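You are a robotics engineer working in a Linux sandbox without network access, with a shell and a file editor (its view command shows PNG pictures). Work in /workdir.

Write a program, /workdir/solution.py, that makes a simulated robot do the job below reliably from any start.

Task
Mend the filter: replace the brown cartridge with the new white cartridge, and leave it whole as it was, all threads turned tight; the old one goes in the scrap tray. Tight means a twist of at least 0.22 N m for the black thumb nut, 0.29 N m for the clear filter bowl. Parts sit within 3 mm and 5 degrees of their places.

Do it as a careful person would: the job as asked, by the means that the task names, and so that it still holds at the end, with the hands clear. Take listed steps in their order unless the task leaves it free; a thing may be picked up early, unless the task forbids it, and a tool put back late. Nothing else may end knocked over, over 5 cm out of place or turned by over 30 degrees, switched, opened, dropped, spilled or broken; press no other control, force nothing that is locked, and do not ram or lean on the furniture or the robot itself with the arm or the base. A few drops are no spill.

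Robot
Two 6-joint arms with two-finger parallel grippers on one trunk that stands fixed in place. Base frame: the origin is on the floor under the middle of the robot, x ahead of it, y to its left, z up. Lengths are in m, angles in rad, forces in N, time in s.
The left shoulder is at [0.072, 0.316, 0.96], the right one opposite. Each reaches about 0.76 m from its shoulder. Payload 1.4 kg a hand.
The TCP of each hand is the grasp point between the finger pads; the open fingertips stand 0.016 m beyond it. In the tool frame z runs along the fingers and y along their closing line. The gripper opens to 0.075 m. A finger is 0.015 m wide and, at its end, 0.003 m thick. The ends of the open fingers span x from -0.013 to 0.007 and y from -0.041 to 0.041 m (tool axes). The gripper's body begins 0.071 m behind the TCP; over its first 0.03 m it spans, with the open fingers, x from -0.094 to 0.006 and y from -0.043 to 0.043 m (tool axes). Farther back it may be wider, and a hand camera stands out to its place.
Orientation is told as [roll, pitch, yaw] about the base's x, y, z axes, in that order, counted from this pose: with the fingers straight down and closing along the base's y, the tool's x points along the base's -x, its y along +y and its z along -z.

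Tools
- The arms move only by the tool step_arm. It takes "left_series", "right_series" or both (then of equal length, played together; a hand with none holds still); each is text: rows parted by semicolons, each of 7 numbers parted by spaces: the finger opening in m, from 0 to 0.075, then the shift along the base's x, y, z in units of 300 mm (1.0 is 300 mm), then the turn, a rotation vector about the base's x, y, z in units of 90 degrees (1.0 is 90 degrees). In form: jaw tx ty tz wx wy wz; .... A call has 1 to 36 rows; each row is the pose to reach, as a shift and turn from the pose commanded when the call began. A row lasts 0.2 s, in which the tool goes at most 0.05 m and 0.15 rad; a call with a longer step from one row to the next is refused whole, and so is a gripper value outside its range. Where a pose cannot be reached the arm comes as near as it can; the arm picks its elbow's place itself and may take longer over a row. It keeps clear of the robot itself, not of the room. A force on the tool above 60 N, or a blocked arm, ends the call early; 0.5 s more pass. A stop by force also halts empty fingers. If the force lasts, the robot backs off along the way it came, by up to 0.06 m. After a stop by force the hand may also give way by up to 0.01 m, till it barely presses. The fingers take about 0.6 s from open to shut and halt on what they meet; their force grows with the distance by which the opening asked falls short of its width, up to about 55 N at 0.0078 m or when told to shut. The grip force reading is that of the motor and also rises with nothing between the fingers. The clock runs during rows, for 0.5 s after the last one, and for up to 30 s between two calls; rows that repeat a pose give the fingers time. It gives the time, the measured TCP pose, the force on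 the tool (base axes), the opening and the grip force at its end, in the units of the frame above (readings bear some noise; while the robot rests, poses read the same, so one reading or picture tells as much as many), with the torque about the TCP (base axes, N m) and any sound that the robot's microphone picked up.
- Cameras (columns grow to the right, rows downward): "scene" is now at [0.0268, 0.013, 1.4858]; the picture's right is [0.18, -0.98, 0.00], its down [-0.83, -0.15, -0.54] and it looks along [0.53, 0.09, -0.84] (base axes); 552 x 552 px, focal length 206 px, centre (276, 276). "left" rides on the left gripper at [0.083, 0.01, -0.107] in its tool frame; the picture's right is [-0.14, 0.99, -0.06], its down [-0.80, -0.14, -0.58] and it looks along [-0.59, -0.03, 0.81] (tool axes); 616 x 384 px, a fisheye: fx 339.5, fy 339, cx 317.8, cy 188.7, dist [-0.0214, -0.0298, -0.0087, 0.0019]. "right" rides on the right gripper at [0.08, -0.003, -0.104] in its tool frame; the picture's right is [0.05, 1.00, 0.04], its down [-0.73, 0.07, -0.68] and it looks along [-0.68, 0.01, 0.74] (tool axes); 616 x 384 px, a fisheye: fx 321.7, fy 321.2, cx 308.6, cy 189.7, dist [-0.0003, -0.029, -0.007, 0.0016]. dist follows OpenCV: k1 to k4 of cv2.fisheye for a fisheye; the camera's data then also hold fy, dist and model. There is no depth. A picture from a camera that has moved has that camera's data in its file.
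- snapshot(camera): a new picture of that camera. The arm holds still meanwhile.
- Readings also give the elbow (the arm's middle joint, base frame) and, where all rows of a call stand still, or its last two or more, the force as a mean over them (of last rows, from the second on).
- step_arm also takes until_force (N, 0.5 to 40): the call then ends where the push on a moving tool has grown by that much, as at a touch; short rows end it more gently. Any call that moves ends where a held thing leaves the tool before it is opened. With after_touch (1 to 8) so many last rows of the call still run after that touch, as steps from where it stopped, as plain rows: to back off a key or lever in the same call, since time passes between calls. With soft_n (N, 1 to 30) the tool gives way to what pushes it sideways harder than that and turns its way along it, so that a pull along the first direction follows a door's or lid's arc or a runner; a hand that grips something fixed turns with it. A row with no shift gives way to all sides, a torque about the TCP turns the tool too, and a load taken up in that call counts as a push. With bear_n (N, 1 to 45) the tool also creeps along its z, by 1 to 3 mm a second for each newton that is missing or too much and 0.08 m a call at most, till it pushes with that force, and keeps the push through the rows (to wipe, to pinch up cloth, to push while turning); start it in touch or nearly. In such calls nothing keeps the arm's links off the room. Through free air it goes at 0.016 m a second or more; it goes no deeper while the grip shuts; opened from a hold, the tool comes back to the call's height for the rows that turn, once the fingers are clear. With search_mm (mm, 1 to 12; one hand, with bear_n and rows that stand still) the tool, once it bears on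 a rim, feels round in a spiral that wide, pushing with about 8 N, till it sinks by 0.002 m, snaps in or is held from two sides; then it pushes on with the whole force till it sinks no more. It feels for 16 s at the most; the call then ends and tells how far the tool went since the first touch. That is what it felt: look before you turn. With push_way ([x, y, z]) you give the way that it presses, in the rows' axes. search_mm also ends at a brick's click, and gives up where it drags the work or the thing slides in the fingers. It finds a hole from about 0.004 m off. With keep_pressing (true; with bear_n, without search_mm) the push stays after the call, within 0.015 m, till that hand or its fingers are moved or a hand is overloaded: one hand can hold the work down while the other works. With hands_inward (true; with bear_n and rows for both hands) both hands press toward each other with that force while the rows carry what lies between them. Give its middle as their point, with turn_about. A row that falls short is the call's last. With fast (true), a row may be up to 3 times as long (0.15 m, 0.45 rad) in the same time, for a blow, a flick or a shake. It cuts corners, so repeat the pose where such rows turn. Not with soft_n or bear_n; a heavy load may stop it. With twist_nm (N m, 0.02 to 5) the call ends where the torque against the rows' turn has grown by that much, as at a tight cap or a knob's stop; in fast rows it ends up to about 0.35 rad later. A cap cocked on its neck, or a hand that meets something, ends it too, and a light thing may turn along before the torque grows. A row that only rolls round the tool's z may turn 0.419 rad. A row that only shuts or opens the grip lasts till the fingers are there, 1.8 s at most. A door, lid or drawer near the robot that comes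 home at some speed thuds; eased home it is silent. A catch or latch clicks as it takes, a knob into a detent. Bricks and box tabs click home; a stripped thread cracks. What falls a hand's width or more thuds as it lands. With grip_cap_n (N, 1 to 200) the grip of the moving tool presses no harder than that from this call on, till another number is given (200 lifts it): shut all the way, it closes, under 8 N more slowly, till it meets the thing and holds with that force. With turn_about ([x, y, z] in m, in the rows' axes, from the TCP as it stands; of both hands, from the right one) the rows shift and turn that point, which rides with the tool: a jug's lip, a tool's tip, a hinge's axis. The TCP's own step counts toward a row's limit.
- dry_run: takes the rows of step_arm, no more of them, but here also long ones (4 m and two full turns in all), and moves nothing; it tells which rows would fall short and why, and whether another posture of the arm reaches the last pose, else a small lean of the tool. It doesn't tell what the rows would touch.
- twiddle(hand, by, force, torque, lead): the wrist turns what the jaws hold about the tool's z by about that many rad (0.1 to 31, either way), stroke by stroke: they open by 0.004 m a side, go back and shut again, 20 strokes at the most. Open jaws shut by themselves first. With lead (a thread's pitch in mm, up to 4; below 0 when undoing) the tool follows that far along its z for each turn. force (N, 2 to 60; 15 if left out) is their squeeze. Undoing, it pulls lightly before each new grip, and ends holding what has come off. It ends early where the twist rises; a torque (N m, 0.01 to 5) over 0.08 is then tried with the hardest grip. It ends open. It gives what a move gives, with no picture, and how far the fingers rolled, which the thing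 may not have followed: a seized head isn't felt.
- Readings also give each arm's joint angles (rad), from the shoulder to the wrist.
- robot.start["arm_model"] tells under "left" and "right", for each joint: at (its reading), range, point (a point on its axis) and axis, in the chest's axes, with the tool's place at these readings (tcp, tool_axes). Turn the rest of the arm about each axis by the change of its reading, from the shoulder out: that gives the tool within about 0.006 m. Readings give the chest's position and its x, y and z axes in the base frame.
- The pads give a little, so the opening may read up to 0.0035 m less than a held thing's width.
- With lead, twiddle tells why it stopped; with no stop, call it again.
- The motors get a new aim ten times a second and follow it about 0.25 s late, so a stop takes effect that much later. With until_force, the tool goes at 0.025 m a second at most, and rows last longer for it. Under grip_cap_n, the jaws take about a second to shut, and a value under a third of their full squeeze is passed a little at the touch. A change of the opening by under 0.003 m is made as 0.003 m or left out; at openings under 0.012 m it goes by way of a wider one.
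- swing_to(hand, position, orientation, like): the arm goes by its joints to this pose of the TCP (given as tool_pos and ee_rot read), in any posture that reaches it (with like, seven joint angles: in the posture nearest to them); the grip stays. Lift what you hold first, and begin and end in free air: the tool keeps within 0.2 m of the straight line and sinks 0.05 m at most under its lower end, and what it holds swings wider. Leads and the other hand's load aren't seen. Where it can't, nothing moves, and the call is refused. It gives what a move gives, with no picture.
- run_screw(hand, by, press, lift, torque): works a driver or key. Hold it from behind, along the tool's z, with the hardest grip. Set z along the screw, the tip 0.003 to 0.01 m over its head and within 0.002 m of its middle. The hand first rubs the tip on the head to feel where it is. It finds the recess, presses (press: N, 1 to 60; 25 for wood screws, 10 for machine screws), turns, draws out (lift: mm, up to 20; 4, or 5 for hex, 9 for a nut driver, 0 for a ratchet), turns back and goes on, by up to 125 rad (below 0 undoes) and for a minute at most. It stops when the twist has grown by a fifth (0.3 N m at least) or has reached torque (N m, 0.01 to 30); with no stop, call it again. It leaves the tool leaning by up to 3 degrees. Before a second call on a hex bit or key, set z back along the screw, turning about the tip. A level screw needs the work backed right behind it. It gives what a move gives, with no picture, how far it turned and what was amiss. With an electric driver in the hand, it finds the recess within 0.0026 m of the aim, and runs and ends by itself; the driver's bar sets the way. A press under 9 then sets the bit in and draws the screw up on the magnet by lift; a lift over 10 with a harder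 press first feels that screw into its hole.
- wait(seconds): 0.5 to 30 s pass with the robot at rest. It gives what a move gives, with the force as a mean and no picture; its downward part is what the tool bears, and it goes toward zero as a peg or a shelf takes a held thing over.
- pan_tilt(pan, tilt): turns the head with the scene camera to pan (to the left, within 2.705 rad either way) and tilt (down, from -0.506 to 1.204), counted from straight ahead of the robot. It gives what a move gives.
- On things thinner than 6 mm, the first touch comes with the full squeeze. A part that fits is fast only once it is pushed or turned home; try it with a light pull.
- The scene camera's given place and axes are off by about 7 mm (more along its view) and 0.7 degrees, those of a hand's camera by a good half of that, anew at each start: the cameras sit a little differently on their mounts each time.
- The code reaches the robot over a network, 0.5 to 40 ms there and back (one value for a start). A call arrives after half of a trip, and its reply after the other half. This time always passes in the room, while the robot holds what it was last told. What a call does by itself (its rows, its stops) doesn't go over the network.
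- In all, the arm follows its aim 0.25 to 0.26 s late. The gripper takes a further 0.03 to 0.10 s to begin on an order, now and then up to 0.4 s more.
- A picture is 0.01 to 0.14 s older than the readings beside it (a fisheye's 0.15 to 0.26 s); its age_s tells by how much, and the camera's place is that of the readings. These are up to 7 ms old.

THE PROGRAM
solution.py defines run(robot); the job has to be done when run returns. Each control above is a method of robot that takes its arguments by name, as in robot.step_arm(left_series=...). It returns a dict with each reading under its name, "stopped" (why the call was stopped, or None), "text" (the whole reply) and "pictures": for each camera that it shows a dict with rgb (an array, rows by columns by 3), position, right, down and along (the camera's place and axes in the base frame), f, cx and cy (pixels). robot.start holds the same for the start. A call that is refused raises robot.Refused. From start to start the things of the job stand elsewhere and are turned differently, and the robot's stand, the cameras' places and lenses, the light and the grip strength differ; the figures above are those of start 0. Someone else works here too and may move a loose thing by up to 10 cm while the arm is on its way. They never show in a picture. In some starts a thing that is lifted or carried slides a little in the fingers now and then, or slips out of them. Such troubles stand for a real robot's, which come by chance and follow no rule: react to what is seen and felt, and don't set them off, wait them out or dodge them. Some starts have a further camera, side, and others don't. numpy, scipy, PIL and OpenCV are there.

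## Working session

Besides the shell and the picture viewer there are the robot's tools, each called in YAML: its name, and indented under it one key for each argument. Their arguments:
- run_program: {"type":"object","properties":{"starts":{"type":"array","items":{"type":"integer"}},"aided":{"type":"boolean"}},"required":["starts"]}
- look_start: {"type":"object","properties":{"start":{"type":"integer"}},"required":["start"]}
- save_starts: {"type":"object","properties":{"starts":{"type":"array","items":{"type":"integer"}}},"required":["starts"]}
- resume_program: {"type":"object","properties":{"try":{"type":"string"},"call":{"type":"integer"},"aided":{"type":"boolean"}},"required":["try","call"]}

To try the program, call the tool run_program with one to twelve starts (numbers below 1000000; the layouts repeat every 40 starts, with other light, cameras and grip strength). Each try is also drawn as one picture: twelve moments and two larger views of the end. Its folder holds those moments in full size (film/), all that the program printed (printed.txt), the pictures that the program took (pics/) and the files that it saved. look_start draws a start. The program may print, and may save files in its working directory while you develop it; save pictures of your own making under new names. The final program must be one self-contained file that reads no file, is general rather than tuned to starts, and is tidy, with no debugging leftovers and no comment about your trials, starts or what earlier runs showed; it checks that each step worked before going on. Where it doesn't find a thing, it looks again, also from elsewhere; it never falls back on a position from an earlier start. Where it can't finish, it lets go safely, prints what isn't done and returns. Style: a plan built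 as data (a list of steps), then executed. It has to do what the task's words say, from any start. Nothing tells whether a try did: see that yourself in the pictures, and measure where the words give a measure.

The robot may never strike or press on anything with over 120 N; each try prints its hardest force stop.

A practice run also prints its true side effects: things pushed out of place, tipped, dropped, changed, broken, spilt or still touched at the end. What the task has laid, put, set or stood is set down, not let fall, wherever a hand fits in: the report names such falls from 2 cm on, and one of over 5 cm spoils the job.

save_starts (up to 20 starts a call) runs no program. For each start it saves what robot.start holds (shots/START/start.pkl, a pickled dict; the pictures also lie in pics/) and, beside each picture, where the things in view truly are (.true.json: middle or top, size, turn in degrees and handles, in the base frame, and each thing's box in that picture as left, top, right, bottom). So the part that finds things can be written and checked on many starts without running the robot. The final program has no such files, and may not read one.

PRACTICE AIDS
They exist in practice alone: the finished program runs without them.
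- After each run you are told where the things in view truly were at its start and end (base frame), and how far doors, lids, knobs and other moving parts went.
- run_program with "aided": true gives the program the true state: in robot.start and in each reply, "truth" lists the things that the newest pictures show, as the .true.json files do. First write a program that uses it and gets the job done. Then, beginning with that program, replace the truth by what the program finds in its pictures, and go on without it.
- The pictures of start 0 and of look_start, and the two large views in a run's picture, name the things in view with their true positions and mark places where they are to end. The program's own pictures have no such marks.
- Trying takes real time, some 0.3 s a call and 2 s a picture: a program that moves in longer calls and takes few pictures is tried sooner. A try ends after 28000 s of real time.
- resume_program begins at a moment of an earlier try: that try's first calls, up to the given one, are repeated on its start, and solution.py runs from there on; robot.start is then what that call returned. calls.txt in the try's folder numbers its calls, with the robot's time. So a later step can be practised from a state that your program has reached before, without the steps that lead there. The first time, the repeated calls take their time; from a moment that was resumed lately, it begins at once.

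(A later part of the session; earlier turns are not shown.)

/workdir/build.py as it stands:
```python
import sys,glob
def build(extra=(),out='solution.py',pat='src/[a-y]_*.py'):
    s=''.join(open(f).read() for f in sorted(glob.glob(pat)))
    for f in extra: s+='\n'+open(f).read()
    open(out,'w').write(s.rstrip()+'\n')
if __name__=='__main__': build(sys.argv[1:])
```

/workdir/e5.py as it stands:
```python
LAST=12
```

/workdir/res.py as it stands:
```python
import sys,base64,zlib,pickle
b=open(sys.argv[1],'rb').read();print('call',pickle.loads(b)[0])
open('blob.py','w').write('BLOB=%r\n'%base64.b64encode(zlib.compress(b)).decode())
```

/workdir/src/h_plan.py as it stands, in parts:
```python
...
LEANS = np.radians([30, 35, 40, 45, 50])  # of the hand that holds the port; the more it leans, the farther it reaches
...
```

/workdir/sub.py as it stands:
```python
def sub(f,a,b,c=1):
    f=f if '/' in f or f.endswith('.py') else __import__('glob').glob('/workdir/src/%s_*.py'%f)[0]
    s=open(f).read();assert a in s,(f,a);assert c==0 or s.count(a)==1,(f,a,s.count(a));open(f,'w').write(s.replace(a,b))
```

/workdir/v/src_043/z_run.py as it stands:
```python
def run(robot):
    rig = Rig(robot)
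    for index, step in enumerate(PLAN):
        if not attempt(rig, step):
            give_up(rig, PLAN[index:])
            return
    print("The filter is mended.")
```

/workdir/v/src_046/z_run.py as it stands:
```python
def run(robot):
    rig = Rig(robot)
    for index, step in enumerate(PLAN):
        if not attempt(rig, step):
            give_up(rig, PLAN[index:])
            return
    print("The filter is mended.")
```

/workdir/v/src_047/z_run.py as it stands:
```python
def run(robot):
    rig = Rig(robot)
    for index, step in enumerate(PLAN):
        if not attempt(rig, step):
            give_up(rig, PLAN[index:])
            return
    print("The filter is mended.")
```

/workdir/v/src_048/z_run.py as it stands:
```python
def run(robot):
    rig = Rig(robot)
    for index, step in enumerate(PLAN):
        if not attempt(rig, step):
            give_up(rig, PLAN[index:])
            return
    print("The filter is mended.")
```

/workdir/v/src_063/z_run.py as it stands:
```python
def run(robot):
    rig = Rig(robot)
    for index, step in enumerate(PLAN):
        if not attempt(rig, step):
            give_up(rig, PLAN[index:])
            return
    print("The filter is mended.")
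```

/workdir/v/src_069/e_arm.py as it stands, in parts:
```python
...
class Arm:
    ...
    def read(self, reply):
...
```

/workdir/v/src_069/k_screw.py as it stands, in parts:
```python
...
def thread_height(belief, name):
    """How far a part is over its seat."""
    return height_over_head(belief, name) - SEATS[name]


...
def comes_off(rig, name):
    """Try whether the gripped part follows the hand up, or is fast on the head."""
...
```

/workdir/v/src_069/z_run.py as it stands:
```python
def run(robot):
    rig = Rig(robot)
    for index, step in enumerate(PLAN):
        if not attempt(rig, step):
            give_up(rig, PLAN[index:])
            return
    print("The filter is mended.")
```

```bash
cd /workdir && awk -F'[# ]' '$2>=56 && $2<=104' runs/070_start154/out.txt | cut -c1-170 | head -60; echo; awk -F'[# ]' '$2>=335 && $2<=405' runs/070_start159/out.txt | cut -c1-190 | head -50
```

```text
#56 t103   look l head 0.54/538 0.55/540  [-0.4 -0.1 -0.3] old[-0.0 0.0] nut[103.5] bowl[33.5] || head [0.484, 0.266, 0.793] y-24 t0 | nut [0.484, 0.266, 0.848] y-116 t0 
#58 t106   look l head 0.56/632  [ 0.2 -0.8 0.8] old[-0.0 -0.0] nut[103.5] bowl[33.5] || head [0.484, 0.266, 0.793] y-24 t0 | nut [0.484, 0.266, 0.848] y-116 t0 | bowl [0
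#61 t116   stroke bowl 0.06>1.73 jaw 200.0 gap 56.4 rise 1.4 lag6 23 Tz -0.15 gf 56.9 off [ 1.2 -1.9] R [ 0.7 -0.3 0.3 0.5 -0.7 -1.2] [24.4]
#62 t116   look l head 0.53/650 0.53/651  [ 0.9 -1.2 0.0] old[-0.0 -0.0] nut[103.5] bowl[34.5] || head [0.486, 0.265, 0.793] y-23 t0 | nut [0.486, 0.265, 0.848] y-115 t0 
#63 t124   stroke bowl 0.06>1.73 jaw 12.0 gap 56.8 rise 2.2 lag6 31 Tz -0.17 gf 16.4 off [ 0.2 -0.5] R [ 0.0 -0.5 -0.4 -2.7 1.0 -0.5] [24.4]
#64 t130   stroke bowl 0.06>1.73 jaw 12.0 gap 56.4 rise 3.5 lag6 31 Tz -0.12 gf 14.6 off [ 0.1 -0.3] R [ 0.1 -0.2 -0.1 -0.4 0.4 -0.8] [24.4]
#65 t137   stroke bowl 0.06>1.73 jaw 12.0 gap 55.8 rise 2.2 lag6 29 Tz -0.16 gf 8.4 off [ 0.4 -1.7] R [ 0.1 -0.2 -0.0 0.2 0.1 -1.0] [24.4]
#66 t144   stroke bowl 0.06>1.73 jaw 12.0 gap 56.4 rise 1.7 lag6 27 Tz -0.12 gf 14.9 off [ 0.2 -0.9] R [ 0.1 -0.3 -0.2 -0.9 0.4 -0.1] [24.4]
#67 t144   look l head 0.53/642 0.54/645  [ 0.8 -0.5 -0.1] old[-0.0 -0.0] nut[103.5] bowl[37.0] || head [0.487, 0.263, 0.793] y-24 t0 | nut [0.487, 0.263, 0.848] y-116 t0
#68 t151   stroke bowl 0.06>1.73 jaw 12.0 gap 56.8 rise 1.6 lag6 26 Tz -0.13 gf 15.6 off [ 0.3 -1.1] R [ 0.1 -0.1 0.2 1.1 -0.2 -2.0] [24.4]
#69 t158   stroke bowl 0.06>1.73 jaw 12.0 gap 56.8 rise 3.2 lag6 31 Tz -0.11 gf 15.5 off [ 0.3 -0.7] R [ 0.1 -0.2 -0.2 -1.1 -0.1 0.4] [24.4]
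#70 t164   stroke bowl 0.06>1.73 jaw 12.0 gap 55.8 rise 2.2 lag6 23 Tz -0.08 gf 12.4 off [ 0.4 -0.0] R [ 0.1 -0.2 0.0 -1.2 0.0 -0.1] [24.4]
#71 t170   stroke bowl 0.06>1.73 jaw 12.0 gap 56.4 rise 2.1 lag6 27 Tz -0.14 gf 14.0 off [ 0.5 -1.0] R [ 0.1 0.1 0.0 1.1 -0.0 -0.5] [24.4]
#72 t170   look l head 0.52/660 0.52/660  [ 2.6 -0.5 -0.1] old[-0.0 -0.0] nut[103.5] bowl[40.6] || head [0.488, 0.263, 0.793] y-23 t0 | nut [0.488, 0.263, 0.848] y-116 t0
#73 t178   stroke bowl 0.06>1.73 jaw 12.0 gap 56.8 rise 2.6 lag6 31 Tz -0.17 gf 16.1 off [0.1 1.5] R [ 0.3 -0.3 0.2 -1.2 -0.8 -1.0] [24.4]
#74 t185   stroke bowl 0.06>1.73 jaw 12.0 gap 56.8 rise 2.7 lag6 20 Tz -0.10 gf 11.9 off [ 1.1 -0.2] R [ 0.1 -0.2 -0.0 0.0 0.0 -1.1] [24.4]
#75 t192   stroke bowl 0.06>1.73 jaw 12.0 gap 56.1 rise 2.6 lag6 19 Tz -0.04 gf 11.7 off [ 2.5 -0.5] R [ 0.1 0.0 0.0 -0.4 -0.4 0.6] [24.4]
#76 t198   stroke bowl 0.06>1.73 jaw 12.0 gap 56.8 rise 2.5 lag6 15 Tz -0.05 gf 14.5 off [ 2.1 -0.7] R [ 0.0 -0.0 0.0 -0.0 -0.0 0.0] [24.4]
#77 t198   look l head 0.51/650 0.52/648  [ 0.4 -1.0 -0.3] old[-0.0 -0.0] nut[103.5] bowl[43.0] || head [0.488, 0.262, 0.793] y-24 t0 | nut [0.488, 0.262, 0.848] y-116 t0
#78 t206   stroke bowl 0.06>1.73 jaw 12.0 gap 57.1 rise 3.7 lag6 13 Tz -0.05 gf 15.1 off [ 2.9 -1.0] R [ 0.0 -0.0 0.0 -0.0 -0.0 0.0] [24.4]
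#79 t212   stroke bowl 0.06>1.73 jaw 12.0 gap 56.1 rise 2.5 lag6 22 Tz -0.07 gf 15.9 off [1.1 0.7] R [-0.1 0.1 0.1 0.0 -0.2 0.6] [24.4]
#80 t219   stroke bowl 0.06>1.73 jaw 12.0 gap 56.8 rise 1.6 lag6 18 Tz -0.06 gf 13.3 off [1.1 1.4] R [ 0.0 -0.0 0.0 -0.0 -0.0 0.0] [24.4]
#81 t225   stroke bowl 0.06>1.73 jaw 12.0 gap 57.1 rise 1.8 lag6 18 Tz -0.05 gf 11.9 off [1.4 0.3] R [ 0.0 -0.0 0.0 -0.0 -0.0 0.0] [24.4]
#82 t225   look l head 0.48/656 0.49/653  [ 0.6 0.1 -0.2] old[-0.0 -0.0] nut[103.5] bowl[42.6] || head [0.488, 0.262, 0.793] y-23 t0 | nut [0.488, 0.262, 0.848] y-115 t0 
#83 t233   stroke bowl 0.06>1.73 jaw 12.0 gap 56.1 rise 2.3 lag6 21 Tz -0.07 gf 15.5 off [1.4 1.0] R [ 0.0 -0.0 0.0 -0.0 -0.0 0.0] [24.4]
#84 t240   stroke bowl 0.06>1.73 jaw 12.0 gap 56.4 rise 2.0 lag6 19 Tz -0.09 gf 12.8 off [1.4 0.0] R [ 0.0 -0.0 0.0 -0.0 -0.0 0.0] [24.4]
#85 t246   stroke bowl 0.06>1.73 jaw 12.0 gap 56.8 rise 3.1 lag6 17 Tz -0.07 gf 15.8 off [ 3.3 -0.8] R [-0.0 0.0 0.0 -0.2 -0.1 0.3] [24.4]
#86 t253   stroke bowl 0.06>1.73 jaw 12.0 gap 56.8 rise 3.2 lag6 56 Tz -0.49 gf 12.1 off [ 2.2 -3.6] R [ -0.0 0.1 -0.1 -22.2 -12.4 20.7] [24.8]
#87 t253   look l head 0.52/631 0.53/631  [-5.4 -2.2 -0.0] old[-0.0 -0.1] nut[103.5] bowl[43.0] || head [0.49, 0.266, 0.793] y-20 t0 | nut [0.49, 0.266, 0.848] y-112 t0 |
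#88 t259   stroke bowl 1.73>0.06 jaw 12.0 gap 56.8 rise 0.5 lag6 -21 Tz 0.09 gf 16.5 off [-1.4 -2.3] R [-0.0 0.2 0.2 3.0 1.4 -1.3] [24.8]
#89 t264   stroke bowl 0.06>1.73 jaw 12.0 gap 56.8 rise 2.8 lag6 21 Tz -0.12 gf 15.6 off [1.0 0.3] R [ 0.2 0.1 0.1 6.8 2.0 -5.3] [24.4]
#89 t264 TROUBLE Trouble('the bowl does not come off') unscrew<take_off || head [0.49, 0.266, 0.793] y-21 t1 | nut [0.49, 0.265, 0.848] y-113 t1 | bowl [0.491, 0.265, 0.8
#93 t269   take_stock -> None
#95 t274   look l head 0.51/543 0.53/546  [-1.5 -2.5 -0.0] old[-0.0 -0.1] nut[103.5] bowl[42.9] || head [0.49, 0.266, 0.793] y-21 t1 | nut [0.49, 0.265, 0.848] y-113 t1 |
#97 t276   look l head 0.51/658 0.53/656  [ 0.0 -0.4 -0.2] old[-0.0 -0.1] nut[103.5] bowl[42.6] || head [0.49, 0.266, 0.793] y-20 t1 | nut [0.49, 0.265, 0.848] y-113 t1 |
#98 t283   stroke bowl 1.74>0.15 jaw 12.0 gap 56.8 rise -5.2 lag6 -23 Tz 0.09 gf 15.4 off [-2.4 -0.0] R [-0.2 0.1 -0.2 -0.1 0.6 0.9] [24.8]
#99 t288   stroke bowl 0.15>1.74 jaw 12.0 gap 56.8 rise 3.5 lag6 15 Tz -0.08 gf 16.0 off [ 3.8 -1.7] R [ 0.5 0.4 0.8 11.3 2.4 -7.8] [24.4]
#100 t288   look l head 0.45/653 0.45/650  [-0.2 -0.7 0.8] old[-0.0 -0.1] nut[103.5] bowl[41.3] || head [0.491, 0.265, 0.794] y-21 t1 | nut [0.491, 0.264, 0.848] y-113 t1
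#101 t296   stroke bowl 0.15>1.74 jaw 12.0 gap 55.8 rise 2.4 lag6 42 Tz -0.32 gf 9.8 off [-0.3 -4.4] R [ -0.8 0.6 -0.2 -13.4 -6.1 15.1] [24.8]
#102 t296   look l head 0.50/646 0.51/649  [-4.5 0.7 -0.3] old[-0.1 -0.1] nut[103.5] bowl[42.6] || head [0.49, 0.268, 0.793] y-19 t1 | nut [0.491, 0.268, 0.848] y-111 t1 
#103 t303   stroke bowl 1.74>0.15 jaw 12.0 gap 56.1 rise -0.4 lag6 -24 Tz 0.14 gf 12.8 off [-2.3 -1.7] R [-0.5 0.4 -0.3 3.6 3.4 -0.4] [24.8]
#104 t308   stroke bowl 0.15>1.74 jaw 12.0 gap 55.8 rise 2.6 lag6 25 Tz -0.10 gf 14.6 off [-1.6 2.1] R [ 0.2 0.1 0.4 8.6 2.9 -7.3] [24.8]

#338 t793   look l bowl 0.58/141  [ 0.0 0.0 -0.0] hand [ 4.1 -0.1 -74.7 3.2 -5.3] head [ 2.1 0.9 50.7 3.1 -5.6] || bowl [0.359, 0.406, 0.841] y22 t1
#338 t793   look l head 0.39/400 0.44/396  [-0.6 1.8 0.1] new[0.1 0.6] nut[102.7] || head [0.357, 0.405, 0.799] y-55 t2 | new [0.356, 0.406, 0.815] y-37 t2 | nut [0.356, 0.405, 0.851] y-97 t
#339 t793   look r bowl 0.72/100  [ 0.3 -0.6 0.4] hand [ 4.2 -0.1 -74.8 1.7 -3.3] head [ 4.0 0.8 50.6 1.2 -8.3] || bowl [0.359, 0.406, 0.841] y22 t1
#339 t793   look r head 0.44/397 0.52/397  [-1.5 1.0 0.2] new[0.1 0.6] nut[102.7] || head [0.357, 0.405, 0.799] y-55 t2 | new [0.356, 0.406, 0.815] y-37 t2 | nut [0.356, 0.405, 0.851] y-97 t
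#341 t796   look l bowl 0.55/142  [ 0.0 0.0 -0.0] hand [ 4.2 -0.1 -74.7 2.7 -3.5] head [ 0.2 -0.3 49.3 -1.7 -1.4] || bowl [0.357, 0.405, 0.839] y22 t0
#341 t796   look l head 0.42/422 0.45/421  [-0.2 1.1 -0.2] new[0.1 0.6] nut[102.7] || head [0.357, 0.405, 0.799] y-55 t2 | new [0.356, 0.406, 0.815] y-37 t2 | nut [0.356, 0.405, 0.851] y-97 
#342 t796   look r bowl 0.67/108  [ 0.7 -0.6 0.6] hand [ 4.3 -0.1 -74.9 2.9 -2.7] head [ 1.1 0.1 48.4 -1.8 1.1] || bowl [0.357, 0.405, 0.839] y22 t0
#342 t796   look r head 0.56/372  [-0.1 0.0 -0.0] new[0.1 0.6] nut[102.7] || head [0.357, 0.405, 0.799] y-55 t2 | new [0.356, 0.406, 0.815] y-37 t2 | nut [0.356, 0.405, 0.851] y-97 t2
#345 t804   look l bowl 0.54/132 0.53/131 0.51/126 0.40/106 0.68/11  [ 0.1 -0.7 -0.0] hand [ 4.2 -0.8 -74.8 4.8 -2.4] head [ 0.8 -2.0 41.1 7.2 -1.0] || bowl [0.357, 0.405, 0.831] y-81 t1
#345 t804   look l head 0.40/447 0.45/444  [-0.5 -1.7 0.5] new[0.1 0.6] nut[102.7] || head [0.357, 0.405, 0.799] y-54 t1 | new [0.357, 0.405, 0.815] y-36 t1 | nut [0.357, 0.405, 0.85] y-97 t
#346 t804   look r bowl 0.67/104  [ 0.8 -0.8 0.1] hand [ 4.1 -0.8 -74.9 0.6 -2.4] head [ 0.4 -0.3 41.4 4.6 1.2] || bowl [0.357, 0.405, 0.831] y-81 t1
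#346 t804   look r head 0.56/303  [-0.4 0.1 0.3] new[0.1 0.6] nut[102.7] || head [0.357, 0.405, 0.799] y-54 t1 | new [0.357, 0.405, 0.815] y-36 t1 | nut [0.357, 0.405, 0.85] y-97 t1
#347 t814   stroke bowl 1.78>-0.02 jaw 12.0 gap 54.4 rise 1.6 lag6 -19 Tz 0.13 gf 13.6 off [ 0.4 -0.7] R [-0.0 -0.1 -0.1 0.2 0.5 1.0] [23.7]
#348 t820   stroke bowl 1.78>-0.02 jaw 12.0 gap 54.2 rise 1.2 lag6 -20 Tz 0.09 gf 13.8 off [ 0.8 -1.0] R [-0.1 -0.1 -0.1 -0.5 -0.0 1.2] [23.7]
#349 t827   stroke bowl 1.78>-0.02 jaw 12.0 gap 54.2 rise 1.4 lag6 -21 Tz 0.12 gf 13.9 off [ 1.2 -1.3] R [ 0.0 0.1 0.1 0.3 -1.3 1.5] [23.7]
#350 t834   stroke bowl 1.78>-0.02 jaw 12.0 gap 54.4 rise 1.4 lag6 -19 Tz 0.10 gf 13.7 off [-0.4 -1.1] R [ 0.0 -0.0 0.0 -0.1 -0.1 0.0] [23.7]
#351 t834   look l head 0.46/574 0.49/573  [-0.9 -1.2 -0.1] new[0.1 0.6] nut[102.7] bowl[38.5] || head [0.357, 0.404, 0.799] y-54 t1 | new [0.356, 0.405, 0.815] y-36 t1 | nut [0.356, 0.404, 
#352 t841   stroke bowl 1.78>-0.02 jaw 12.0 gap 53.8 rise 1.3 lag6 -20 Tz 0.11 gf 10.4 off [-1.2 -0.1] R [ 0.1 -0.2 -0.1 -0.9 -0.2 0.2] [23.7]
#353 t848   stroke bowl 1.78>-0.02 jaw 12.0 gap 54.4 rise 1.7 lag6 -18 Tz 0.08 gf 14.7 off [-0.2 -0.3] R [ 0.0 -0.2 -0.2 -1.1 0.2 0.6] [23.7]
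#354 t855   stroke bowl 1.78>-0.02 jaw 12.0 gap 53.6 rise 1.7 lag6 -20 Tz 0.08 gf 11.2 off [ 1.2 -0.4] R [ 0.1 0.0 -0.0 0.4 -0.6 -0.1] [23.7]
#355 t861   stroke bowl 1.78>-0.02 jaw 12.0 gap 54.4 rise 0.8 lag6 -17 Tz 0.08 gf 14.7 off [ 0.2 -0.7] R [ 0.0 -0.1 -0.1 -0.5 -1.1 0.7] [23.7]
#356 t861   look l head 0.44/563 0.48/560  [-1.1 -0.6 -0.1] new[0.1 0.6] nut[102.7] bowl[36.6] || head [0.358, 0.403, 0.799] y-54 t1 | new [0.357, 0.404, 0.815] y-36 t1 | nut [0.358, 0.403, 
#357 t869   stroke bowl 1.78>-0.02 jaw 12.0 gap 54.0 rise 1.0 lag6 -17 Tz 0.08 gf 12.7 off [-0.8 -0.1] R [ 0.1 0.1 0.1 0.3 -0.3 -0.1] [23.7]
#358 t876   stroke bowl 1.78>-0.02 jaw 12.0 gap 53.8 rise 1.7 lag6 -60 Tz 0.63 gf 8.2 off [-0.6 0.7] R [ 4.7 -0.9 0.9 7.9 18.3 -33.9] [23.7]
#358 t876   twist 0.51 lag6 -60 Tz 0.63 yaw 0.045 Ryaw -0.948
#361 t878   look l head 0.43/560 0.45/564  [-9.9 0.9 0.2] new[0.1 0.6] nut[102.7] bowl[36.0] || head [0.368, 0.406, 0.8] y-59 t3 | new [0.367, 0.406, 0.816] y-41 t3 | nut [0.365, 0.406, 0.85
#361 t878   look l bowl 0.62/142  [-0.0 -0.0 -0.1] || bowl [0.367, 0.406, 0.825] y17 t3
#362 t878   look r head 0.37/455 0.37/457  [ 3.3 -1.0 -0.3] new[0.1 0.6] nut[102.7] bowl[35.4] || head [0.368, 0.406, 0.8] y-59 t3 | new [0.366, 0.406, 0.816] y-41 t3 | nut [0.365, 0.406, 0.
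#362 t878   look r bowl 0.41/87 0.63/87  [ 0.2 -1.0 0.5] || bowl [0.367, 0.406, 0.825] y17 t3
#363 t885   stroke bowl 1.73>1.70 jaw 200.0 gap 53.6 rise 0.9 lag6 -15 Tz 0.13 gf 50.1 off [-1.4 -0.7] R [-0.1 -0.2 -0.2 -2.1 -4.0 3.6] [23.7]
#364 t886   twist 0.56 lag6 -67 Tz 0.64 yaw 1.684 Ryaw -0.928
#365 t888   twist 0.71 lag6 -86 Tz 0.79 yaw 1.679 Ryaw -0.931
#366 t889   twist 0.73 lag6 -87 Tz 0.81 yaw 1.670 Ryaw -0.936
#371 t893   look l head 0.28/488 0.31/488 FAIL [0.0 0.0 0.0] new[0.1 0.6] nut[102.7] bowl[34.8] || head [0.368, 0.406, 0.8] y-59 t3 | new [0.366, 0.407, 0.816] y-41 t3 | nut [0.365, 0.407, 0
#371 t893   look l bowl 0.55/122  [-1.0 -2.3 -0.4] || bowl [0.366, 0.407, 0.825] y17 t3
#371 t893 TROUBLE Trouble('the filter is not where it should be') check<check_from_both_sides<looks_seated<screw_on || head [0.368, 0.406, 0.8] y-59 t3 | nut [0.365, 0.407, 0.852] y-101 t3 |
#375 t899   take_stock -> None
#377 t902   search l head True 46 first 0.48/311 top 0.57/346 0.57/301 0.48/312 0.48/311 table [ 0.36   0.397  0.002 -0.009 -0.058 -1.028] || head [0.367, 0.406, 0.8] y-59 t3
#379 t917   look l head 0.43/482 0.44/485  [-1.6 0.9 -0.3] new[0.1 0.6] nut[102.7] bowl[34.8] || head [0.367, 0.406, 0.8] y-58 t3 | new [0.365, 0.407, 0.816] y-40 t3 | nut [0.364, 0.407, 0.8
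#381 t920   look l head 0.44/571 0.45/575  [-0.2 -0.6 0.3] new[0.1 0.6] nut[102.7] bowl[34.7] || head [0.367, 0.406, 0.8] y-58 t3 | new [0.365, 0.407, 0.816] y-40 t3 | nut [0.364, 0.407, 0.8
#382 t920   look l head 0.44/571 0.44/572  [0.1 0.1 0.1] new[0.1 0.6] nut[102.7] bowl[34.6] || head [0.367, 0.406, 0.8] y-58 t3 | new [0.365, 0.407, 0.816] y-40 t3 | nut [0.364, 0.407, 0.852
#382 t920   look l bowl 0.64/149  [ 0.0 -0.0 0.1] || bowl [0.365, 0.406, 0.825] y18 t3
#383 t920   look r head 0.56/414  [ 1.3 -1.9 1.1] new[0.1 0.6] nut[102.6] bowl[34.3] || head [0.367, 0.406, 0.8] y-58 t3 | new [0.365, 0.407, 0.816] y-40 t3 | nut [0.364, 0.407, 0.852] y-100
#383 t920   look r bowl 0.75/89  [-0.1 -0.0 0.0] || bowl [0.365, 0.406, 0.825] y18 t3
#384 t925   stroke bowl 1.66>1.63 jaw 200.0 gap 54.0 rise -1.1 lag6 -31 Tz 0.27 gf 50.3 off [-5.9 0.4] R [-0.5 0.2 -0.0 0.4 -1.1 2.6] [23.7]
#384 t925   twist 0.19 lag6 -31 Tz 0.27 yaw 1.658 Ryaw -0.916
#385 t926   twist 0.56 lag6 -69 Tz 0.64 yaw 1.634 Ryaw -0.924
#386 t927   twist 0.62 lag6 -76 Tz 0.70 yaw 1.617 Ryaw -0.937
#387 t928   twist 0.68 lag6 -78 Tz 0.79 yaw 1.595 Ryaw -0.951
#388 t929   twist 0.71 lag6 -87 Tz 0.79 yaw 1.594 Ryaw -0.951
```

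```bash
cd /workdir && cat > t52.py <<'EOF'
import glob,re
import numpy as np
for name,step in (('bowl',4),('nut',5)):
    out=[]
    for f in sorted(glob.glob('runs/04[1-8]*/out.txt')+glob.glob('runs/06[37]*/out.txt')+glob.glob('runs/07*/out.txt')):
        t=open(f).read()
        if f'STEP {step} ' not in t or f'STEP {step+1} ' not in t: continue
        t=t.split(f'STEP {step} ')[1].split(f'STEP {step+1} ')[0]
        s=re.findall(r'stroke %s (\S+)>(\S+) .*?rise (\S+)'%name,t)
        if s: out.append((round(sum(float(b)-float(a) for a,b,_ in s)/6.283,1),f[5:-8],t.count('comes_off'),[r for *_,r in s[-7:]]))
    out.sort();print(name,[o[0] for o in out])
    for o in out[-8:]: print(*o)
EOF
python t52.py; awk -F'[# ]' '$2>=105 && $2<=125' runs/070_start154/out.txt | cut -c1-140 | head -16
```

```text
bowl [1.8, 1.9, 1.9, 1.9, 1.9, 2.1, 2.1, 2.2, 2.2, 2.3, 2.3, 2.3, 2.3, 2.4, 2.4, 2.4, 2.4, 2.4, 2.4, 2.4, 2.4, 2.4, 2.4, 2.5, 2.5, 2.5, 2.6, 2.7, 2.7, 2.7, 2.8, 2.8, 2.8, 2.8, 2.9, 2.9, 2.9, 2.9, 2.9, 2.9, 3.0, 3.0, 3.0, 3.0, 3.1, 3.1, 3.2, 3.3, 3.3, 3.3, 3.3, 3.3, 3.4, 3.4, 3.4, 3.4, 3.4, 3.4, 3.5, 3.5, 3.5, 3.5, 3.5, 3.5, 3.5, 3.6, 3.6, 3.7, 3.7, 3.8, 3.8, 9.1]
3.5 063_start158 1 ['0.7', '0.0', '0.4', '-0.3', '0.7', '-0.4', '9.0']
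3.6 043_start117 2 ['3.2', '3.2', '3.5', '3.2', '3.3', '3.6', '6.9']
3.6 063_start157 1 ['0.9', '2.2', '1.8', '1.9', '1.3', '2.5', '5.7']
3.7 047_start120 6 ['3.3', '3.3', '3.8', '3.9', '3.5', '3.1', '8.4']
3.7 063_start160 1 ['3.1', '1.9', '2.5', '2.3', '2.5', '2.2', '7.6']
3.8 042_start107 1 ['0.4', '1.6', '0.4', '0.1', '0.8', '0.8', '6.6']
3.8 043_start67 1 ['0.5', '-0.0', '0.9', '-0.5', '-0.1', '-0.7', '7.2']
9.1 070_start154 1 ['1.8', '3.2', '1.8', '1.8', '1.9', '1.5', '3.9']
nut [3.8, 3.9, 4.1, 4.3, 4.4, 4.4, 4.4, 4.4, 4.5, 4.6, 4.6, 4.6, 4.6, 4.6, 4.6, 4.6, 4.7, 4.7, 4.9, 4.9, 5.0, 5.0, 5.0, 5.1, 5.1, 5.1, 5.2, 5.2, 5.2, 5.2, 5.3, 5.3, 5.3, 5.3, 5.3, 5.3, 5.3, 5.3, 5.3, 5.3, 5.3, 5.4, 5.5, 5.5, 5.5, 5.5, 5.6, 5.7, 5.8, 5.8, 5.8, 5.9, 6.1, 6.2, 6.3, 6.4, 6.5, 6.6, 6.6, 6.9, 6.9, 7.0, 7.1, 7.1, 7.1, 7.1, 7.2, 7.5, 7.5, 7.5]
7.1 042_start107 1 ['-0.5', '0.5', '-1.1', '0.4', '0.3', '0.8', '7.1']
7.1 046_start49 15 ['3.4', '4.2', '4.1', '3.9', '4.3', '3.5', '14.7']
7.1 047_start123 1 ['0.6', '1.1', '0.8', '2.8', '2.6', '1.3', '11.6']
7.1 067_start163 1 ['1.5', '1.1', '1.2', '0.6', '2.0', '1.6', '11.3']
7.2 043_start67 1 ['1.1', '1.2', '1.1', '1.1', '-0.2', '-0.4', '9.3']
7.5 043_start41 2 ['3.1', '2.3', '2.7', '3.1', '2.8', '2.5', '11.3']
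7.5 047_start121 39 ['7.4', '6.5', '6.3', '6.6', '7.3', '5.6', '17.2']
7.5 063_start161 22 ['4.5', '5.2', '4.1', '4.9', '3.4', '5.2', '9.1']
#105 t314   stroke bowl 0.15>1.74 jaw 12.0 gap 56.1 rise 1.9 lag6 23 Tz -0.08 gf 12.2 off [ 0.0 -0.4] R [ 0.0 -0.1 -0.1 -0.7 0.2 0.0] [24.8]
#106 t320   stroke bowl 0.15>1.74 jaw 12.0 gap 55.8 rise 1.9 lag6 20 Tz -0.09 gf 10.6 off [-1.6 -0.3] R [-0.0 -0.1 -0.0 -0.8 0.1 0.1] [24.8]
#107 t320   look l head 0.49/663 0.49/662  [3.9 1.9 0.3] old[-0.1 -0.1] nut[103.5] bowl[43.8] || head [0.49, 0.267, 0.793] y-20 t1 | nut [0.
#108 t328   stroke bowl 0.15>1.74 jaw 12.0 gap 56.1 rise 2.0 lag6 19 Tz -0.07 gf 12.8 off [1.3 1.4] R [-0.0 -0.1 -0.0 -0.2 -0.3 -0.5] [24.8]
#109 t334   stroke bowl 0.15>1.74 jaw 12.0 gap 56.1 rise 2.6 lag6 19 Tz -0.08 gf 10.3 off [4.0 0.1] R [ 0.1 -0.0 0.0 -0.2 0.1 -0.1] [24.8]
#110 t340   stroke bowl 0.15>1.74 jaw 12.0 gap 56.4 rise 2.2 lag6 41 Tz -0.29 gf 11.9 off [-0.2 -0.9] R [ -0.0 -0.5 -0.5 -15.2 -5.1 11.0] [2
#111 t340   look l head 0.51/653 0.52/653  [-2.1 0.0 -0.6] old[-0.1 -0.1] nut[103.5] bowl[42.9] || head [0.49, 0.268, 0.793] y-19 t0 | nut [
#112 t347   stroke bowl 1.74>0.15 jaw 12.0 gap 55.8 rise 0.9 lag6 -20 Tz 0.13 gf 9.1 off [-1.1 -0.5] R [-0.4 0.2 -0.2 4.9 3.2 -3.8] [24.8]
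#113 t352   stroke bowl 0.15>1.74 jaw 12.0 gap 55.8 rise 3.2 lag6 21 Tz -0.04 gf 11.1 off [-1.4 0.5] R [ 0.4 0.2 0.4 10.6 3.3 -8.1] [24.4]
#114 t352   look l head 0.51/664 0.51/665  [2.9 1.5 0.5] old[-0.1 -0.1] nut[103.5] bowl[42.2] || head [0.489, 0.266, 0.794] y-20 t1 | nut [0
#115 t359   stroke bowl 0.15>1.74 jaw 12.0 gap 56.4 rise 1.4 lag6 24 Tz -0.06 gf 12.5 off [2.1 1.7] R [-0.0 -0.0 0.0 -0.6 -0.1 0.1] [24.4]
#116 t366   stroke bowl 0.15>1.74 jaw 12.0 gap 56.4 rise 1.8 lag6 22 Tz -0.05 gf 11.7 off [1.9 1.0] R [-0.0 -0.1 -0.1 -0.5 0.0 0.0] [24.4]
#117 t372   stroke bowl 0.15>1.74 jaw 12.0 gap 56.4 rise 3.2 lag6 15 Tz -0.05 gf 10.5 off [ 3.8 -0.3] R [-0.0 -0.0 -0.0 -0.3 -0.0 0.1] [24.4
#118 t378   stroke bowl 0.15>1.74 jaw 12.0 gap 56.8 rise 1.8 lag6 15 Tz -0.07 gf 14.0 off [ 2.0 -1.3] R [ 0.1 -0.0 0.1 -0.0 -0.2 -0.2] [24.4
#119 t378   look l head 0.51/655 0.51/655  [-0.5 -0.4 -0.3] old[-0.1 -0.1] nut[103.5] bowl[42.5] || head [0.49, 0.265, 0.793] y-21 t1 | nut 
#120 t386   stroke bowl 0.15>1.74 jaw 12.0 gap 56.8 rise 1.8 lag6 17 Tz -0.09 gf 12.0 off [ 1.5 -0.2] R [-0.0 -0.1 -0.1 -0.5 0.2 -0.0] [24.8
```

```bash
cd /workdir && cat > e_.py <<'EOF'
from sub import sub
sub('k', '''        if rise > 0.0038 and comes_off(rig, name):''', '''        if (rise > 0.0038 or thread_height(belief, name) > thread.length + 0.001) and comes_off(rig, name):''')
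EOF
python e_.py; python res.py runs/070_start154/s4.pkl; echo LAST=6 > e5.py; python build.py devlib.py trace.py e5.py blob.py
```

```text
call 54
```

resume_program:
  try: "070_start154"
  call: 54
  aided: true

```text
start 154: the program ran to its end; ended at 366 s after 82 calls; force stops 0; side effects: filter head is still touched; picture: runs/071_start154/film.png
truly, at the start (base frame, m): brass filter head middle [0.442, 0.236, 0.793], turned -70.0 degrees; white cartridge middle [0.449, -0.283, 0.773], turned -37.0 degrees; black thumb nut middle [0.442, 0.236, 0.848], turned -162.0 degrees; clear filter bowl middle [0.442, 0.236, 0.819], turned -70.0 degrees; brown cartridge middle [0.442, 0.236, 0.81], turned -70.0 degrees; scrap tray top [0.458, 0.077, 0.738], turned -93.0 degrees; scrap tray middle [0.458, 0.077, 0.747], turned -93.0 degrees; filter parts tray middle [0.579, -0.196, 0.742], turned -101.0 degrees
truly, at the end (base frame, m): brass filter head middle [0.49, 0.262, 0.793], turned -23.0 degrees; white cartridge middle [0.449, -0.283, 0.773], turned -37.0 degrees; black thumb nut middle [0.503, 0.383, 0.742], turned 15.0 degrees; clear filter bowl middle [0.43, 0.466, 0.785], turned 28.0 degrees; brown cartridge middle [0.489, 0.262, 0.81], turned -23.0 degrees; scrap tray top [0.458, 0.077, 0.738], turned -93.0 degrees; scrap tray middle [0.458, 0.077, 0.747], turned -93.0 degrees; filter leaflet middle [0.719, 0.188, 0.87], turned -102.0 degrees
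```

```bash
cd /workdir && grep -E "stroke|comes_off|TROUBLE|STEP" runs/071_start154/out.txt | cut -c1-64 | awk '{print}' | grep -B2 -E "comes_off|TROUBLE" | head -50; grep -c "stroke bowl" runs/071_start154/out.txt; grep -c "stroke nut" runs/071_start154/out.txt; cp -r src v/src_072; python build.py src/z_run.py; python lint2.py | grep -v defs; python lint.py | grep -v unused; cp solution.py v/final_072.py
```

```text
#74 t188   stroke bowl 0.06>1.73 jaw 12.0 gap 56.1 rise 2.5 lag6
#75 t194   stroke bowl 0.06>1.73 jaw 12.0 gap 56.4 rise 3.8 lag6
#78 t199   comes_off bowl -> True
--
#98 t235   stroke nut 0.08>1.73 jaw 200.0 gap 26.4 rise 1.5 lag6
#100 t242   stroke nut 0.08>1.73 jaw 20.0 gap 26.7 rise 3.8 lag6
#103 t246   comes_off nut -> False
--
#105 t259   stroke nut 0.08>1.73 jaw 20.0 gap 26.4 rise 3.0 lag6
#106 t266   stroke nut 0.08>1.73 jaw 20.0 gap 26.4 rise 3.9 lag6
#109 t270   comes_off nut -> False
--
#123 t344   stroke nut 0.08>1.73 jaw 20.0 gap 27.1 rise 2.4 lag6
#124 t350   stroke nut 0.08>1.73 jaw 20.0 gap 27.1 rise 14.2 lag
#127 t355   comes_off nut -> True
13
17
attrs never read set()
globals unused []
long []
once: []
```

run_program:
  starts: [178,179,180,181,182,183,184,185,186,187,188,189]

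```text
start 178: the program ran to its end; ended at 983 s after 403 calls; force stops 0; side effects: none; picture: runs/072_start178/film.png
truly, at the start (base frame, m): brass filter head middle [0.483, 0.246, 0.804], turned -109.0 degrees; white cartridge middle [0.435, -0.378, 0.784], turned 135.0 degrees; black thumb nut middle [0.483, 0.246, 0.86], turned -138.0 degrees; clear filter bowl middle [0.483, 0.246, 0.83], turned -109.0 degrees; brown cartridge middle [0.483, 0.246, 0.821], turned -109.0 degrees; scrap tray top [0.453, -0.022, 0.75], turned 64.0 degrees; scrap tray middle [0.453, -0.022, 0.758], turned 64.0 degrees; hall door middle [0.01, 0.73, 1.011], turned to 0.0 degrees (shut 0.0, open 100.0); filter parts tray middle [0.555, -0.297, 0.753], turned -98.0 degrees
truly, at the end (base frame, m): brass filter head middle [0.483, 0.241, 0.804], turned -109.0 degrees; white cartridge middle [0.483, 0.24, 0.821], turned 8.0 degrees; black thumb nut middle [0.483, 0.241, 0.857], turned -56.0 degrees; clear filter bowl middle [0.483, 0.241, 0.83], turned 83.0 degrees; brown cartridge middle [0.449, -0.022, 0.779], turned -74.0 degrees; scrap tray top [0.453, -0.022, 0.75], turned 64.0 degrees; grey spacer middle [0.723, -0.39, 1.457], turned -103.0 degrees
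truly, parts that move: hall door turns from 0 (shut) to 100 (open) degrees: 0 at the start, 0 to 0 on the way, 0 at the end
Trying to put the white cartridge on the rod: the white cartridge is not where it should be
The thumb nut is tightened with 0.61 N m.
The bowl is tightened with 0.76 N m.
The filter is mended.

start 179: the program ran to its end; ended at 951 s after 398 calls; force stops 0; side effects: none; picture: runs/072_start179/film.png
truly, at the start (base frame, m): brass filter head middle [0.472, 0.206, 0.795], turned -173.0 degrees; white cartridge middle [0.561, -0.275, 0.775], turned 13.0 degrees; black thumb nut middle [0.472, 0.206, 0.85], turned -2.0 degrees; clear filter bowl middle [0.472, 0.206, 0.823], turned 13.0 degrees; brown cartridge middle [0.472, 0.206, 0.812], turned -173.0 degrees; scrap tray top [0.502, 0.024, 0.741], turned -105.0 degrees; scrap tray middle [0.502, 0.024, 0.749], turned -105.0 degrees
truly, at the end (base frame, m): brass filter head middle [0.471, 0.205, 0.795], turned -173.0 degrees; white cartridge middle [0.471, 0.205, 0.812], turned 111.0 degrees; black thumb nut middle [0.471, 0.205, 0.849], turned -132.0 degrees; clear filter bowl middle [0.471, 0.205, 0.821], turned -4.0 degrees; brown cartridge middle [0.497, 0.023, 0.771], turned 136.0 degrees; scrap tray top [0.502, 0.024, 0.741], turned -105.0 degrees
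The thumb nut is tightened with 0.55 N m.
The bowl is tightened with 0.83 N m.
The filter is mended.

start 180: the program ran to its end; ended at 1086 s after 427 calls; force stops 0; side effects: none; picture: runs/072_start180/film.png
truly, at the start (base frame, m): brass filter head middle [0.483, 0.281, 0.79], turned -135.0 degrees; white cartridge middle [0.424, -0.242, 0.773], turned -62.0 degrees; black thumb nut middle [0.483, 0.281, 0.841], turned -135.0 degrees; clear filter bowl middle [0.483, 0.281, 0.815], turned -135.0 degrees; brown cartridge middle [0.483, 0.281, 0.806], turned -135.0 degrees; scrap tray top [0.496, 0.049, 0.74], turned -83.0 degrees; scrap tray middle [0.496, 0.049, 0.749], turned -83.0 degrees; filter parts tray middle [0.512, -0.211, 0.743], turned -88.0 degrees; filter leaflet middle [0.699, 0.236, 0.859], turned -91.0 degrees
truly, at the end (base frame, m): brass filter head middle [0.482, 0.279, 0.79], turned -134.0 degrees; white cartridge middle [0.482, 0.279, 0.806], turned -82.0 degrees; black thumb nut middle [0.482, 0.279, 0.841], turned -21.0 degrees; clear filter bowl middle [0.482, 0.279, 0.815], turned -59.0 degrees; brown cartridge middle [0.497, 0.049, 0.768], turned -149.0 degrees; scrap tray top [0.496, 0.049, 0.74], turned -83.0 degrees
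The thumb nut is tightened with 0.55 N m.
The bowl is tightened with 0.75 N m.
The filter is mended.

start 181: the program ran to its end; ended at 1017 s after 444 calls; force stops 0; side effects: none; picture: runs/072_start181/film.png
truly, at the start (base frame, m): brass filter head middle [0.433, 0.367, 0.794], turned -25.0 degrees; white cartridge middle [0.521, -0.101, 0.775], turned -9.0 degrees; black thumb nut middle [0.433, 0.367, 0.847], turned 175.0 degrees; clear filter bowl middle [0.433, 0.367, 0.82], turned 33.0 degrees; brown cartridge middle [0.433, 0.367, 0.81], turned -25.0 degrees; scrap tray top [0.483, 0.228, 0.742], turned -65.0 degrees; scrap tray middle [0.483, 0.228, 0.751], turned -65.0 degrees; filter parts tray middle [0.579, -0.017, 0.745], turned -86.0 degrees
truly, at the end (base frame, m): brass filter head middle [0.435, 0.368, 0.794], turned -25.0 degrees; white cartridge middle [0.435, 0.368, 0.81], turned 26.0 degrees; black thumb nut middle [0.435, 0.368, 0.846], turned 72.0 degrees; clear filter bowl middle [0.435, 0.368, 0.819], turned 2.0 degrees; brown cartridge middle [0.484, 0.228, 0.77], turned -63.0 degrees; scrap tray top [0.483, 0.228, 0.742], turned -65.0 degrees
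Trying to screw the thumb nut on tight: stopped in row 21 (left hand): the held thing left the tool; the commanded pose is now the measured one
The thumb nut is tightened with 0.56 N m.
The bowl is tightened with 0.74 N m.
The filter is mended.

start 182: the program ran to its end; ended at 957 s after 393 calls; force stops 0; side effects: none; picture: runs/072_start182/film.png
truly, at the start (base frame, m): brass filter head middle [0.519, 0.135, 0.796], turned -120.0 degrees; white cartridge middle [0.5, -0.348, 0.777], turned -173.0 degrees; black thumb nut middle [0.519, 0.135, 0.848], turned 11.0 degrees; clear filter bowl middle [0.519, 0.135, 0.821], turned -120.0 degrees; brown cartridge middle [0.519, 0.135, 0.812], turned -120.0 degrees; scrap tray top [0.5, -0.027, 0.744], turned -165.0 degrees; scrap tray middle [0.5, -0.027, 0.753], turned -165.0 degrees; hall door middle [-0.171, 0.598, 1.005], turned to 0.0 degrees (shut 0.0, open 100.0)
truly, at the end (base frame, m): brass filter head middle [0.517, 0.133, 0.796], turned -120.0 degrees; white cartridge middle [0.517, 0.133, 0.812], turned 123.0 degrees; black thumb nut middle [0.517, 0.133, 0.847], turned 57.0 degrees; clear filter bowl middle [0.517, 0.133, 0.821], turned -41.0 degrees; brown cartridge middle [0.499, -0.023, 0.773], turned -66.0 degrees; scrap tray top [0.5, -0.027, 0.744], turned -165.0 degrees
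truly, parts that move: hall door turns from 0 (shut) to 100 (open) degrees: 0 at the start, 0 to 0 on the way, 0 at the end
Trying to screw the thumb nut on tight: the thumb nut is not where it should be
The thumb nut is tightened with 0.53 N m.
The bowl is tightened with 0.67 N m.
The filter is mended.

start 183: the program ran to its end; ended at 956 s after 406 calls; force stops 0; side effects: none; picture: runs/072_start183/film.png
truly, at the start (base frame, m): brass filter head middle [0.396, 0.27, 0.803], turned -88.0 degrees; white cartridge middle [0.357, -0.354, 0.784], turned -68.0 degrees; black thumb nut middle [0.396, 0.27, 0.857], turned -125.0 degrees; clear filter bowl middle [0.396, 0.27, 0.829], turned -43.0 degrees; brown cartridge middle [0.396, 0.27, 0.82], turned -88.0 degrees; scrap tray top [0.366, -0.041, 0.751], turned 64.0 degrees; scrap tray middle [0.366, -0.041, 0.76], turned 64.0 degrees; filter parts tray middle [0.459, -0.312, 0.753], turned -80.0 degrees; filter leaflet middle [0.663, 0.11, 0.871], turned -124.0 degrees
truly, at the end (base frame, m): brass filter head middle [0.398, 0.269, 0.803], turned -89.0 degrees; white cartridge middle [0.398, 0.269, 0.82], turned -122.0 degrees; black thumb nut middle [0.398, 0.269, 0.856], turned -45.0 degrees; clear filter bowl middle [0.398, 0.269, 0.829], turned -81.0 degrees; brown cartridge middle [0.367, -0.042, 0.78], turned -60.0 degrees; scrap tray top [0.366, -0.041, 0.751], turned 64.0 degrees; short yellow arm middle [0.589, -0.54, 1.473], turned -104.0 degrees
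The thumb nut is tightened with 0.58 N m.
Trying to screw the bowl on tight: the bowl is not where it should be
The bowl is tightened with 0.76 N m.
The filter is mended.

start 184: the program ran to its end; ended at 1164 s after 448 calls; force stops 0; side effects: none; picture: runs/072_start184/film.png
truly, at the start (base frame, m): brass filter head middle [0.513, 0.299, 0.795], turned -58.0 degrees; white cartridge middle [0.424, -0.233, 0.775], turned -38.0 degrees; black thumb nut middle [0.513, 0.299, 0.85], turned 144.0 degrees; clear filter bowl middle [0.513, 0.299, 0.821], turned -58.0 degrees; brown cartridge middle [0.513, 0.299, 0.812], turned -58.0 degrees; scrap tray top [0.453, 0.083, 0.741], turned 175.0 degrees; scrap tray middle [0.453, 0.083, 0.749], turned 175.0 degrees; hall door middle [-0.063, 0.795, 1.003], turned to 0.0 degrees (shut 0.0, open 100.0); filter parts tray middle [0.534, -0.181, 0.744], turned -103.0 degrees
truly, at the end (base frame, m): brass filter head middle [0.512, 0.297, 0.795], turned -58.0 degrees; white cartridge middle [0.512, 0.297, 0.812], turned -84.0 degrees; black thumb nut middle [0.512, 0.297, 0.848], turned -8.0 degrees; clear filter bowl middle [0.512, 0.297, 0.821], turned 90.0 degrees; brown cartridge middle [0.45, 0.079, 0.771], turned -29.0 degrees; scrap tray top [0.453, 0.083, 0.741], turned 175.0 degrees
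truly, parts that move: hall door turns from 0 (shut) to 100 (open) degrees: 0 at the start, 0 to 0 on the way, 0 at the end
The thumb nut is tightened with 0.56 N m.
Trying to screw the bowl on tight: the bowl is not where it should be
The bowl is tightened with 0.83 N m.
The filter is mended.

start 185: the program ran to its end; ended at 868 s after 346 calls; force stops 0; side effects: none; picture: runs/072_start185/film.png
truly, at the start (base frame, m): brass filter head middle [0.358, 0.136, 0.805], turned -34.0 degrees; white cartridge middle [0.325, -0.351, 0.785], turned -74.0 degrees; black thumb nut middle [0.358, 0.136, 0.858], turned -34.0 degrees; clear filter bowl middle [0.358, 0.136, 0.831], turned 48.0 degrees; brown cartridge middle [0.358, 0.136, 0.821], turned -34.0 degrees; scrap tray top [0.349, -0.063, 0.751], turned -102.0 degrees; scrap tray middle [0.349, -0.063, 0.759], turned -102.0 degrees; filter leaflet middle [0.602, 0.101, 0.879], turned -101.0 degrees; filter parts tray middle [0.4, -0.322, 0.754], turned -100.0 degrees
truly, at the end (base frame, m): brass filter head middle [0.361, 0.136, 0.805], turned -33.0 degrees; white cartridge middle [0.361, 0.137, 0.821], turned 56.0 degrees; black thumb nut middle [0.361, 0.136, 0.858], turned 29.0 degrees; clear filter bowl middle [0.361, 0.136, 0.831], turned 0.0 degrees; brown cartridge middle [0.352, -0.061, 0.78], turned -63.0 degrees; scrap tray top [0.349, -0.063, 0.751], turned -102.0 degrees; short yellow arm middle [0.569, -0.556, 1.469], turned -102.0 degrees; right sock tree tray middle [0.662, -0.527, 1.44], turned -102.0 degrees
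The thumb nut is tightened with 0.53 N m.
The bowl is tightened with 0.74 N m.
The filter is mended.

start 186: the program ran to its end; ended at 1024 s after 431 calls; force stops 0; side effects: none; picture: runs/072_start186/film.png
truly, at the start (base frame, m): brass filter head middle [0.534, 0.286, 0.807], turned -117.0 degrees; white cartridge middle [0.444, -0.166, 0.788], turned -147.0 degrees; black thumb nut middle [0.534, 0.286, 0.861], turned -117.0 degrees; clear filter bowl middle [0.534, 0.286, 0.833], turned -117.0 degrees; brown cartridge middle [0.534, 0.286, 0.824], turned -117.0 degrees; scrap tray top [0.41, 0.131, 0.753], turned -89.0 degrees; filter parts tray middle [0.582, -0.142, 0.756], turned -113.0 degrees; scrap tray middle [0.41, 0.131, 0.761], turned -89.0 degrees
truly, at the end (base frame, m): brass filter head middle [0.534, 0.284, 0.807], turned -118.0 degrees; white cartridge middle [0.535, 0.284, 0.824], turned -31.0 degrees; black thumb nut middle [0.534, 0.284, 0.861], turned -77.0 degrees; clear filter bowl middle [0.534, 0.284, 0.833], turned 48.0 degrees; brown cartridge middle [0.405, 0.131, 0.782], turned 137.0 degrees; scrap tray top [0.41, 0.131, 0.753], turned -89.0 degrees
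The thumb nut is tightened with 0.60 N m.
The bowl is tightened with 0.80 N m.
The filter is mended.

start 187: the program ran to its end; ended at 1232 s after 466 calls; force stops 0; side effects: none; picture: runs/072_start187/film.png
truly, at the start (base frame, m): brass filter head middle [0.38, 0.413, 0.802], turned -120.0 degrees; white cartridge middle [0.461, -0.148, 0.785], turned -146.0 degrees; black thumb nut middle [0.38, 0.413, 0.853], turned -120.0 degrees; clear filter bowl middle [0.38, 0.413, 0.827], turned -120.0 degrees; brown cartridge middle [0.38, 0.413, 0.818], turned -120.0 degrees; scrap tray top [0.392, 0.206, 0.752], turned -108.0 degrees; filter parts tray middle [0.529, -0.137, 0.755], turned -87.0 degrees; scrap tray middle [0.392, 0.206, 0.761], turned -108.0 degrees; filter leaflet middle [0.678, 0.317, 0.883], turned -96.0 degrees
truly, at the end (base frame, m): brass filter head middle [0.381, 0.411, 0.802], turned -120.0 degrees; white cartridge middle [0.381, 0.412, 0.818], turned -169.0 degrees; black thumb nut middle [0.381, 0.411, 0.853], turned -68.0 degrees; clear filter bowl middle [0.381, 0.411, 0.827], turned -46.0 degrees; brown cartridge middle [0.39, 0.207, 0.78], turned -118.0 degrees; scrap tray top [0.392, 0.206, 0.752], turned -108.0 degrees
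The thumb nut is tightened with 0.57 N m.
Trying to screw the bowl on tight: the bowl has not caught its thread
The bowl is tightened with 0.82 N m.
The filter is mended.

start 188: the program ran to its end; ended at 1147 s after 442 calls; force stops 0; side effects: none; picture: runs/072_start188/film.png
truly, at the start (base frame, m): brass filter head middle [0.452, 0.388, 0.788], turned -35.0 degrees; white cartridge middle [0.397, -0.268, 0.77], turned 119.0 degrees; black thumb nut middle [0.452, 0.388, 0.839], turned 113.0 degrees; clear filter bowl middle [0.452, 0.388, 0.814], turned 145.0 degrees; brown cartridge middle [0.452, 0.388, 0.804], turned -35.0 degrees; scrap tray top [0.413, 0.102, 0.737], turned 47.0 degrees; scrap tray middle [0.413, 0.102, 0.744], turned 47.0 degrees; filter parts tray middle [0.471, -0.208, 0.74], turned -90.0 degrees
truly, at the end (base frame, m): brass filter head middle [0.45, 0.388, 0.788], turned -35.0 degrees; white cartridge middle [0.449, 0.389, 0.804], turned 89.0 degrees; black thumb nut middle [0.45, 0.388, 0.839], turned 12.0 degrees; clear filter bowl middle [0.45, 0.388, 0.812], turned 19.0 degrees; brown cartridge middle [0.41, 0.103, 0.765], turned -48.0 degrees; scrap tray top [0.413, 0.102, 0.737], turned 47.0 degrees; grey spacer middle [0.679, -0.3, 1.443], turned -102.0 degrees; short yellow arm middle [0.649, -0.437, 1.459], turned -102.0 degrees
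The thumb nut is tightened with 0.56 N m.
The bowl is tightened with 0.77 N m.
Trying to stand the filter back in its place: something is in the left hand's way
The filter is mended.

start 189: the program ran to its end; ended at 905 s after 247 calls; force stops 0; side effects: none; picture: runs/072_start189/film.png
truly, at the start (base frame, m): brass filter head middle [0.45, 0.262, 0.803], turned -38.0 degrees; white cartridge middle [0.49, -0.278, 0.783], turned -135.0 degrees; black thumb nut middle [0.45, 0.262, 0.858], turned -74.0 degrees; clear filter bowl middle [0.45, 0.262, 0.828], turned -38.0 degrees; brown cartridge middle [0.45, 0.262, 0.819], turned -38.0 degrees; scrap tray top [0.432, 0.036, 0.748], turned 19.0 degrees; scrap tray middle [0.432, 0.036, 0.756], turned 19.0 degrees; filter leaflet middle [0.678, 0.196, 0.882], turned -82.0 degrees
truly, at the end (base frame, m): brass filter head middle [0.321, 0.326, 0.803], turned -53.0 degrees; white cartridge middle [0.49, -0.278, 0.783], turned -135.0 degrees; black thumb nut middle [0.321, 0.326, 0.858], turned -129.0 degrees; clear filter bowl middle [0.46, 0.308, 0.773], turned 173.0 degrees; brown cartridge middle [0.321, 0.326, 0.819], turned -52.0 degrees; scrap tray top [0.432, 0.036, 0.748], turned 19.0 degrees
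Trying to unscrew the bowl and set it aside: the bowl is not where it should be
Trying to unscrew the bowl and set it aside: the bowl is not to be found
Trying to unscrew the bowl and set it aside: the bowl is not to be found
Trying to unscrew the bowl and set it aside: the bowl is not to be found
Trying to unscrew the bowl and set it aside: the bowl is not to be found
Trying to unscrew the bowl and set it aside: the bowl is not to be found
Not done: unscrew the bowl and set it aside; unscrew the thumb nut and set it aside; let go of the head; put the brown cartridge in the scrap tray; put the white cartridge on the rod; hold the head again; screw the thumb nut on tight; screw the bowl on tight; let go of the mended filter; stand the filter back in its place
```

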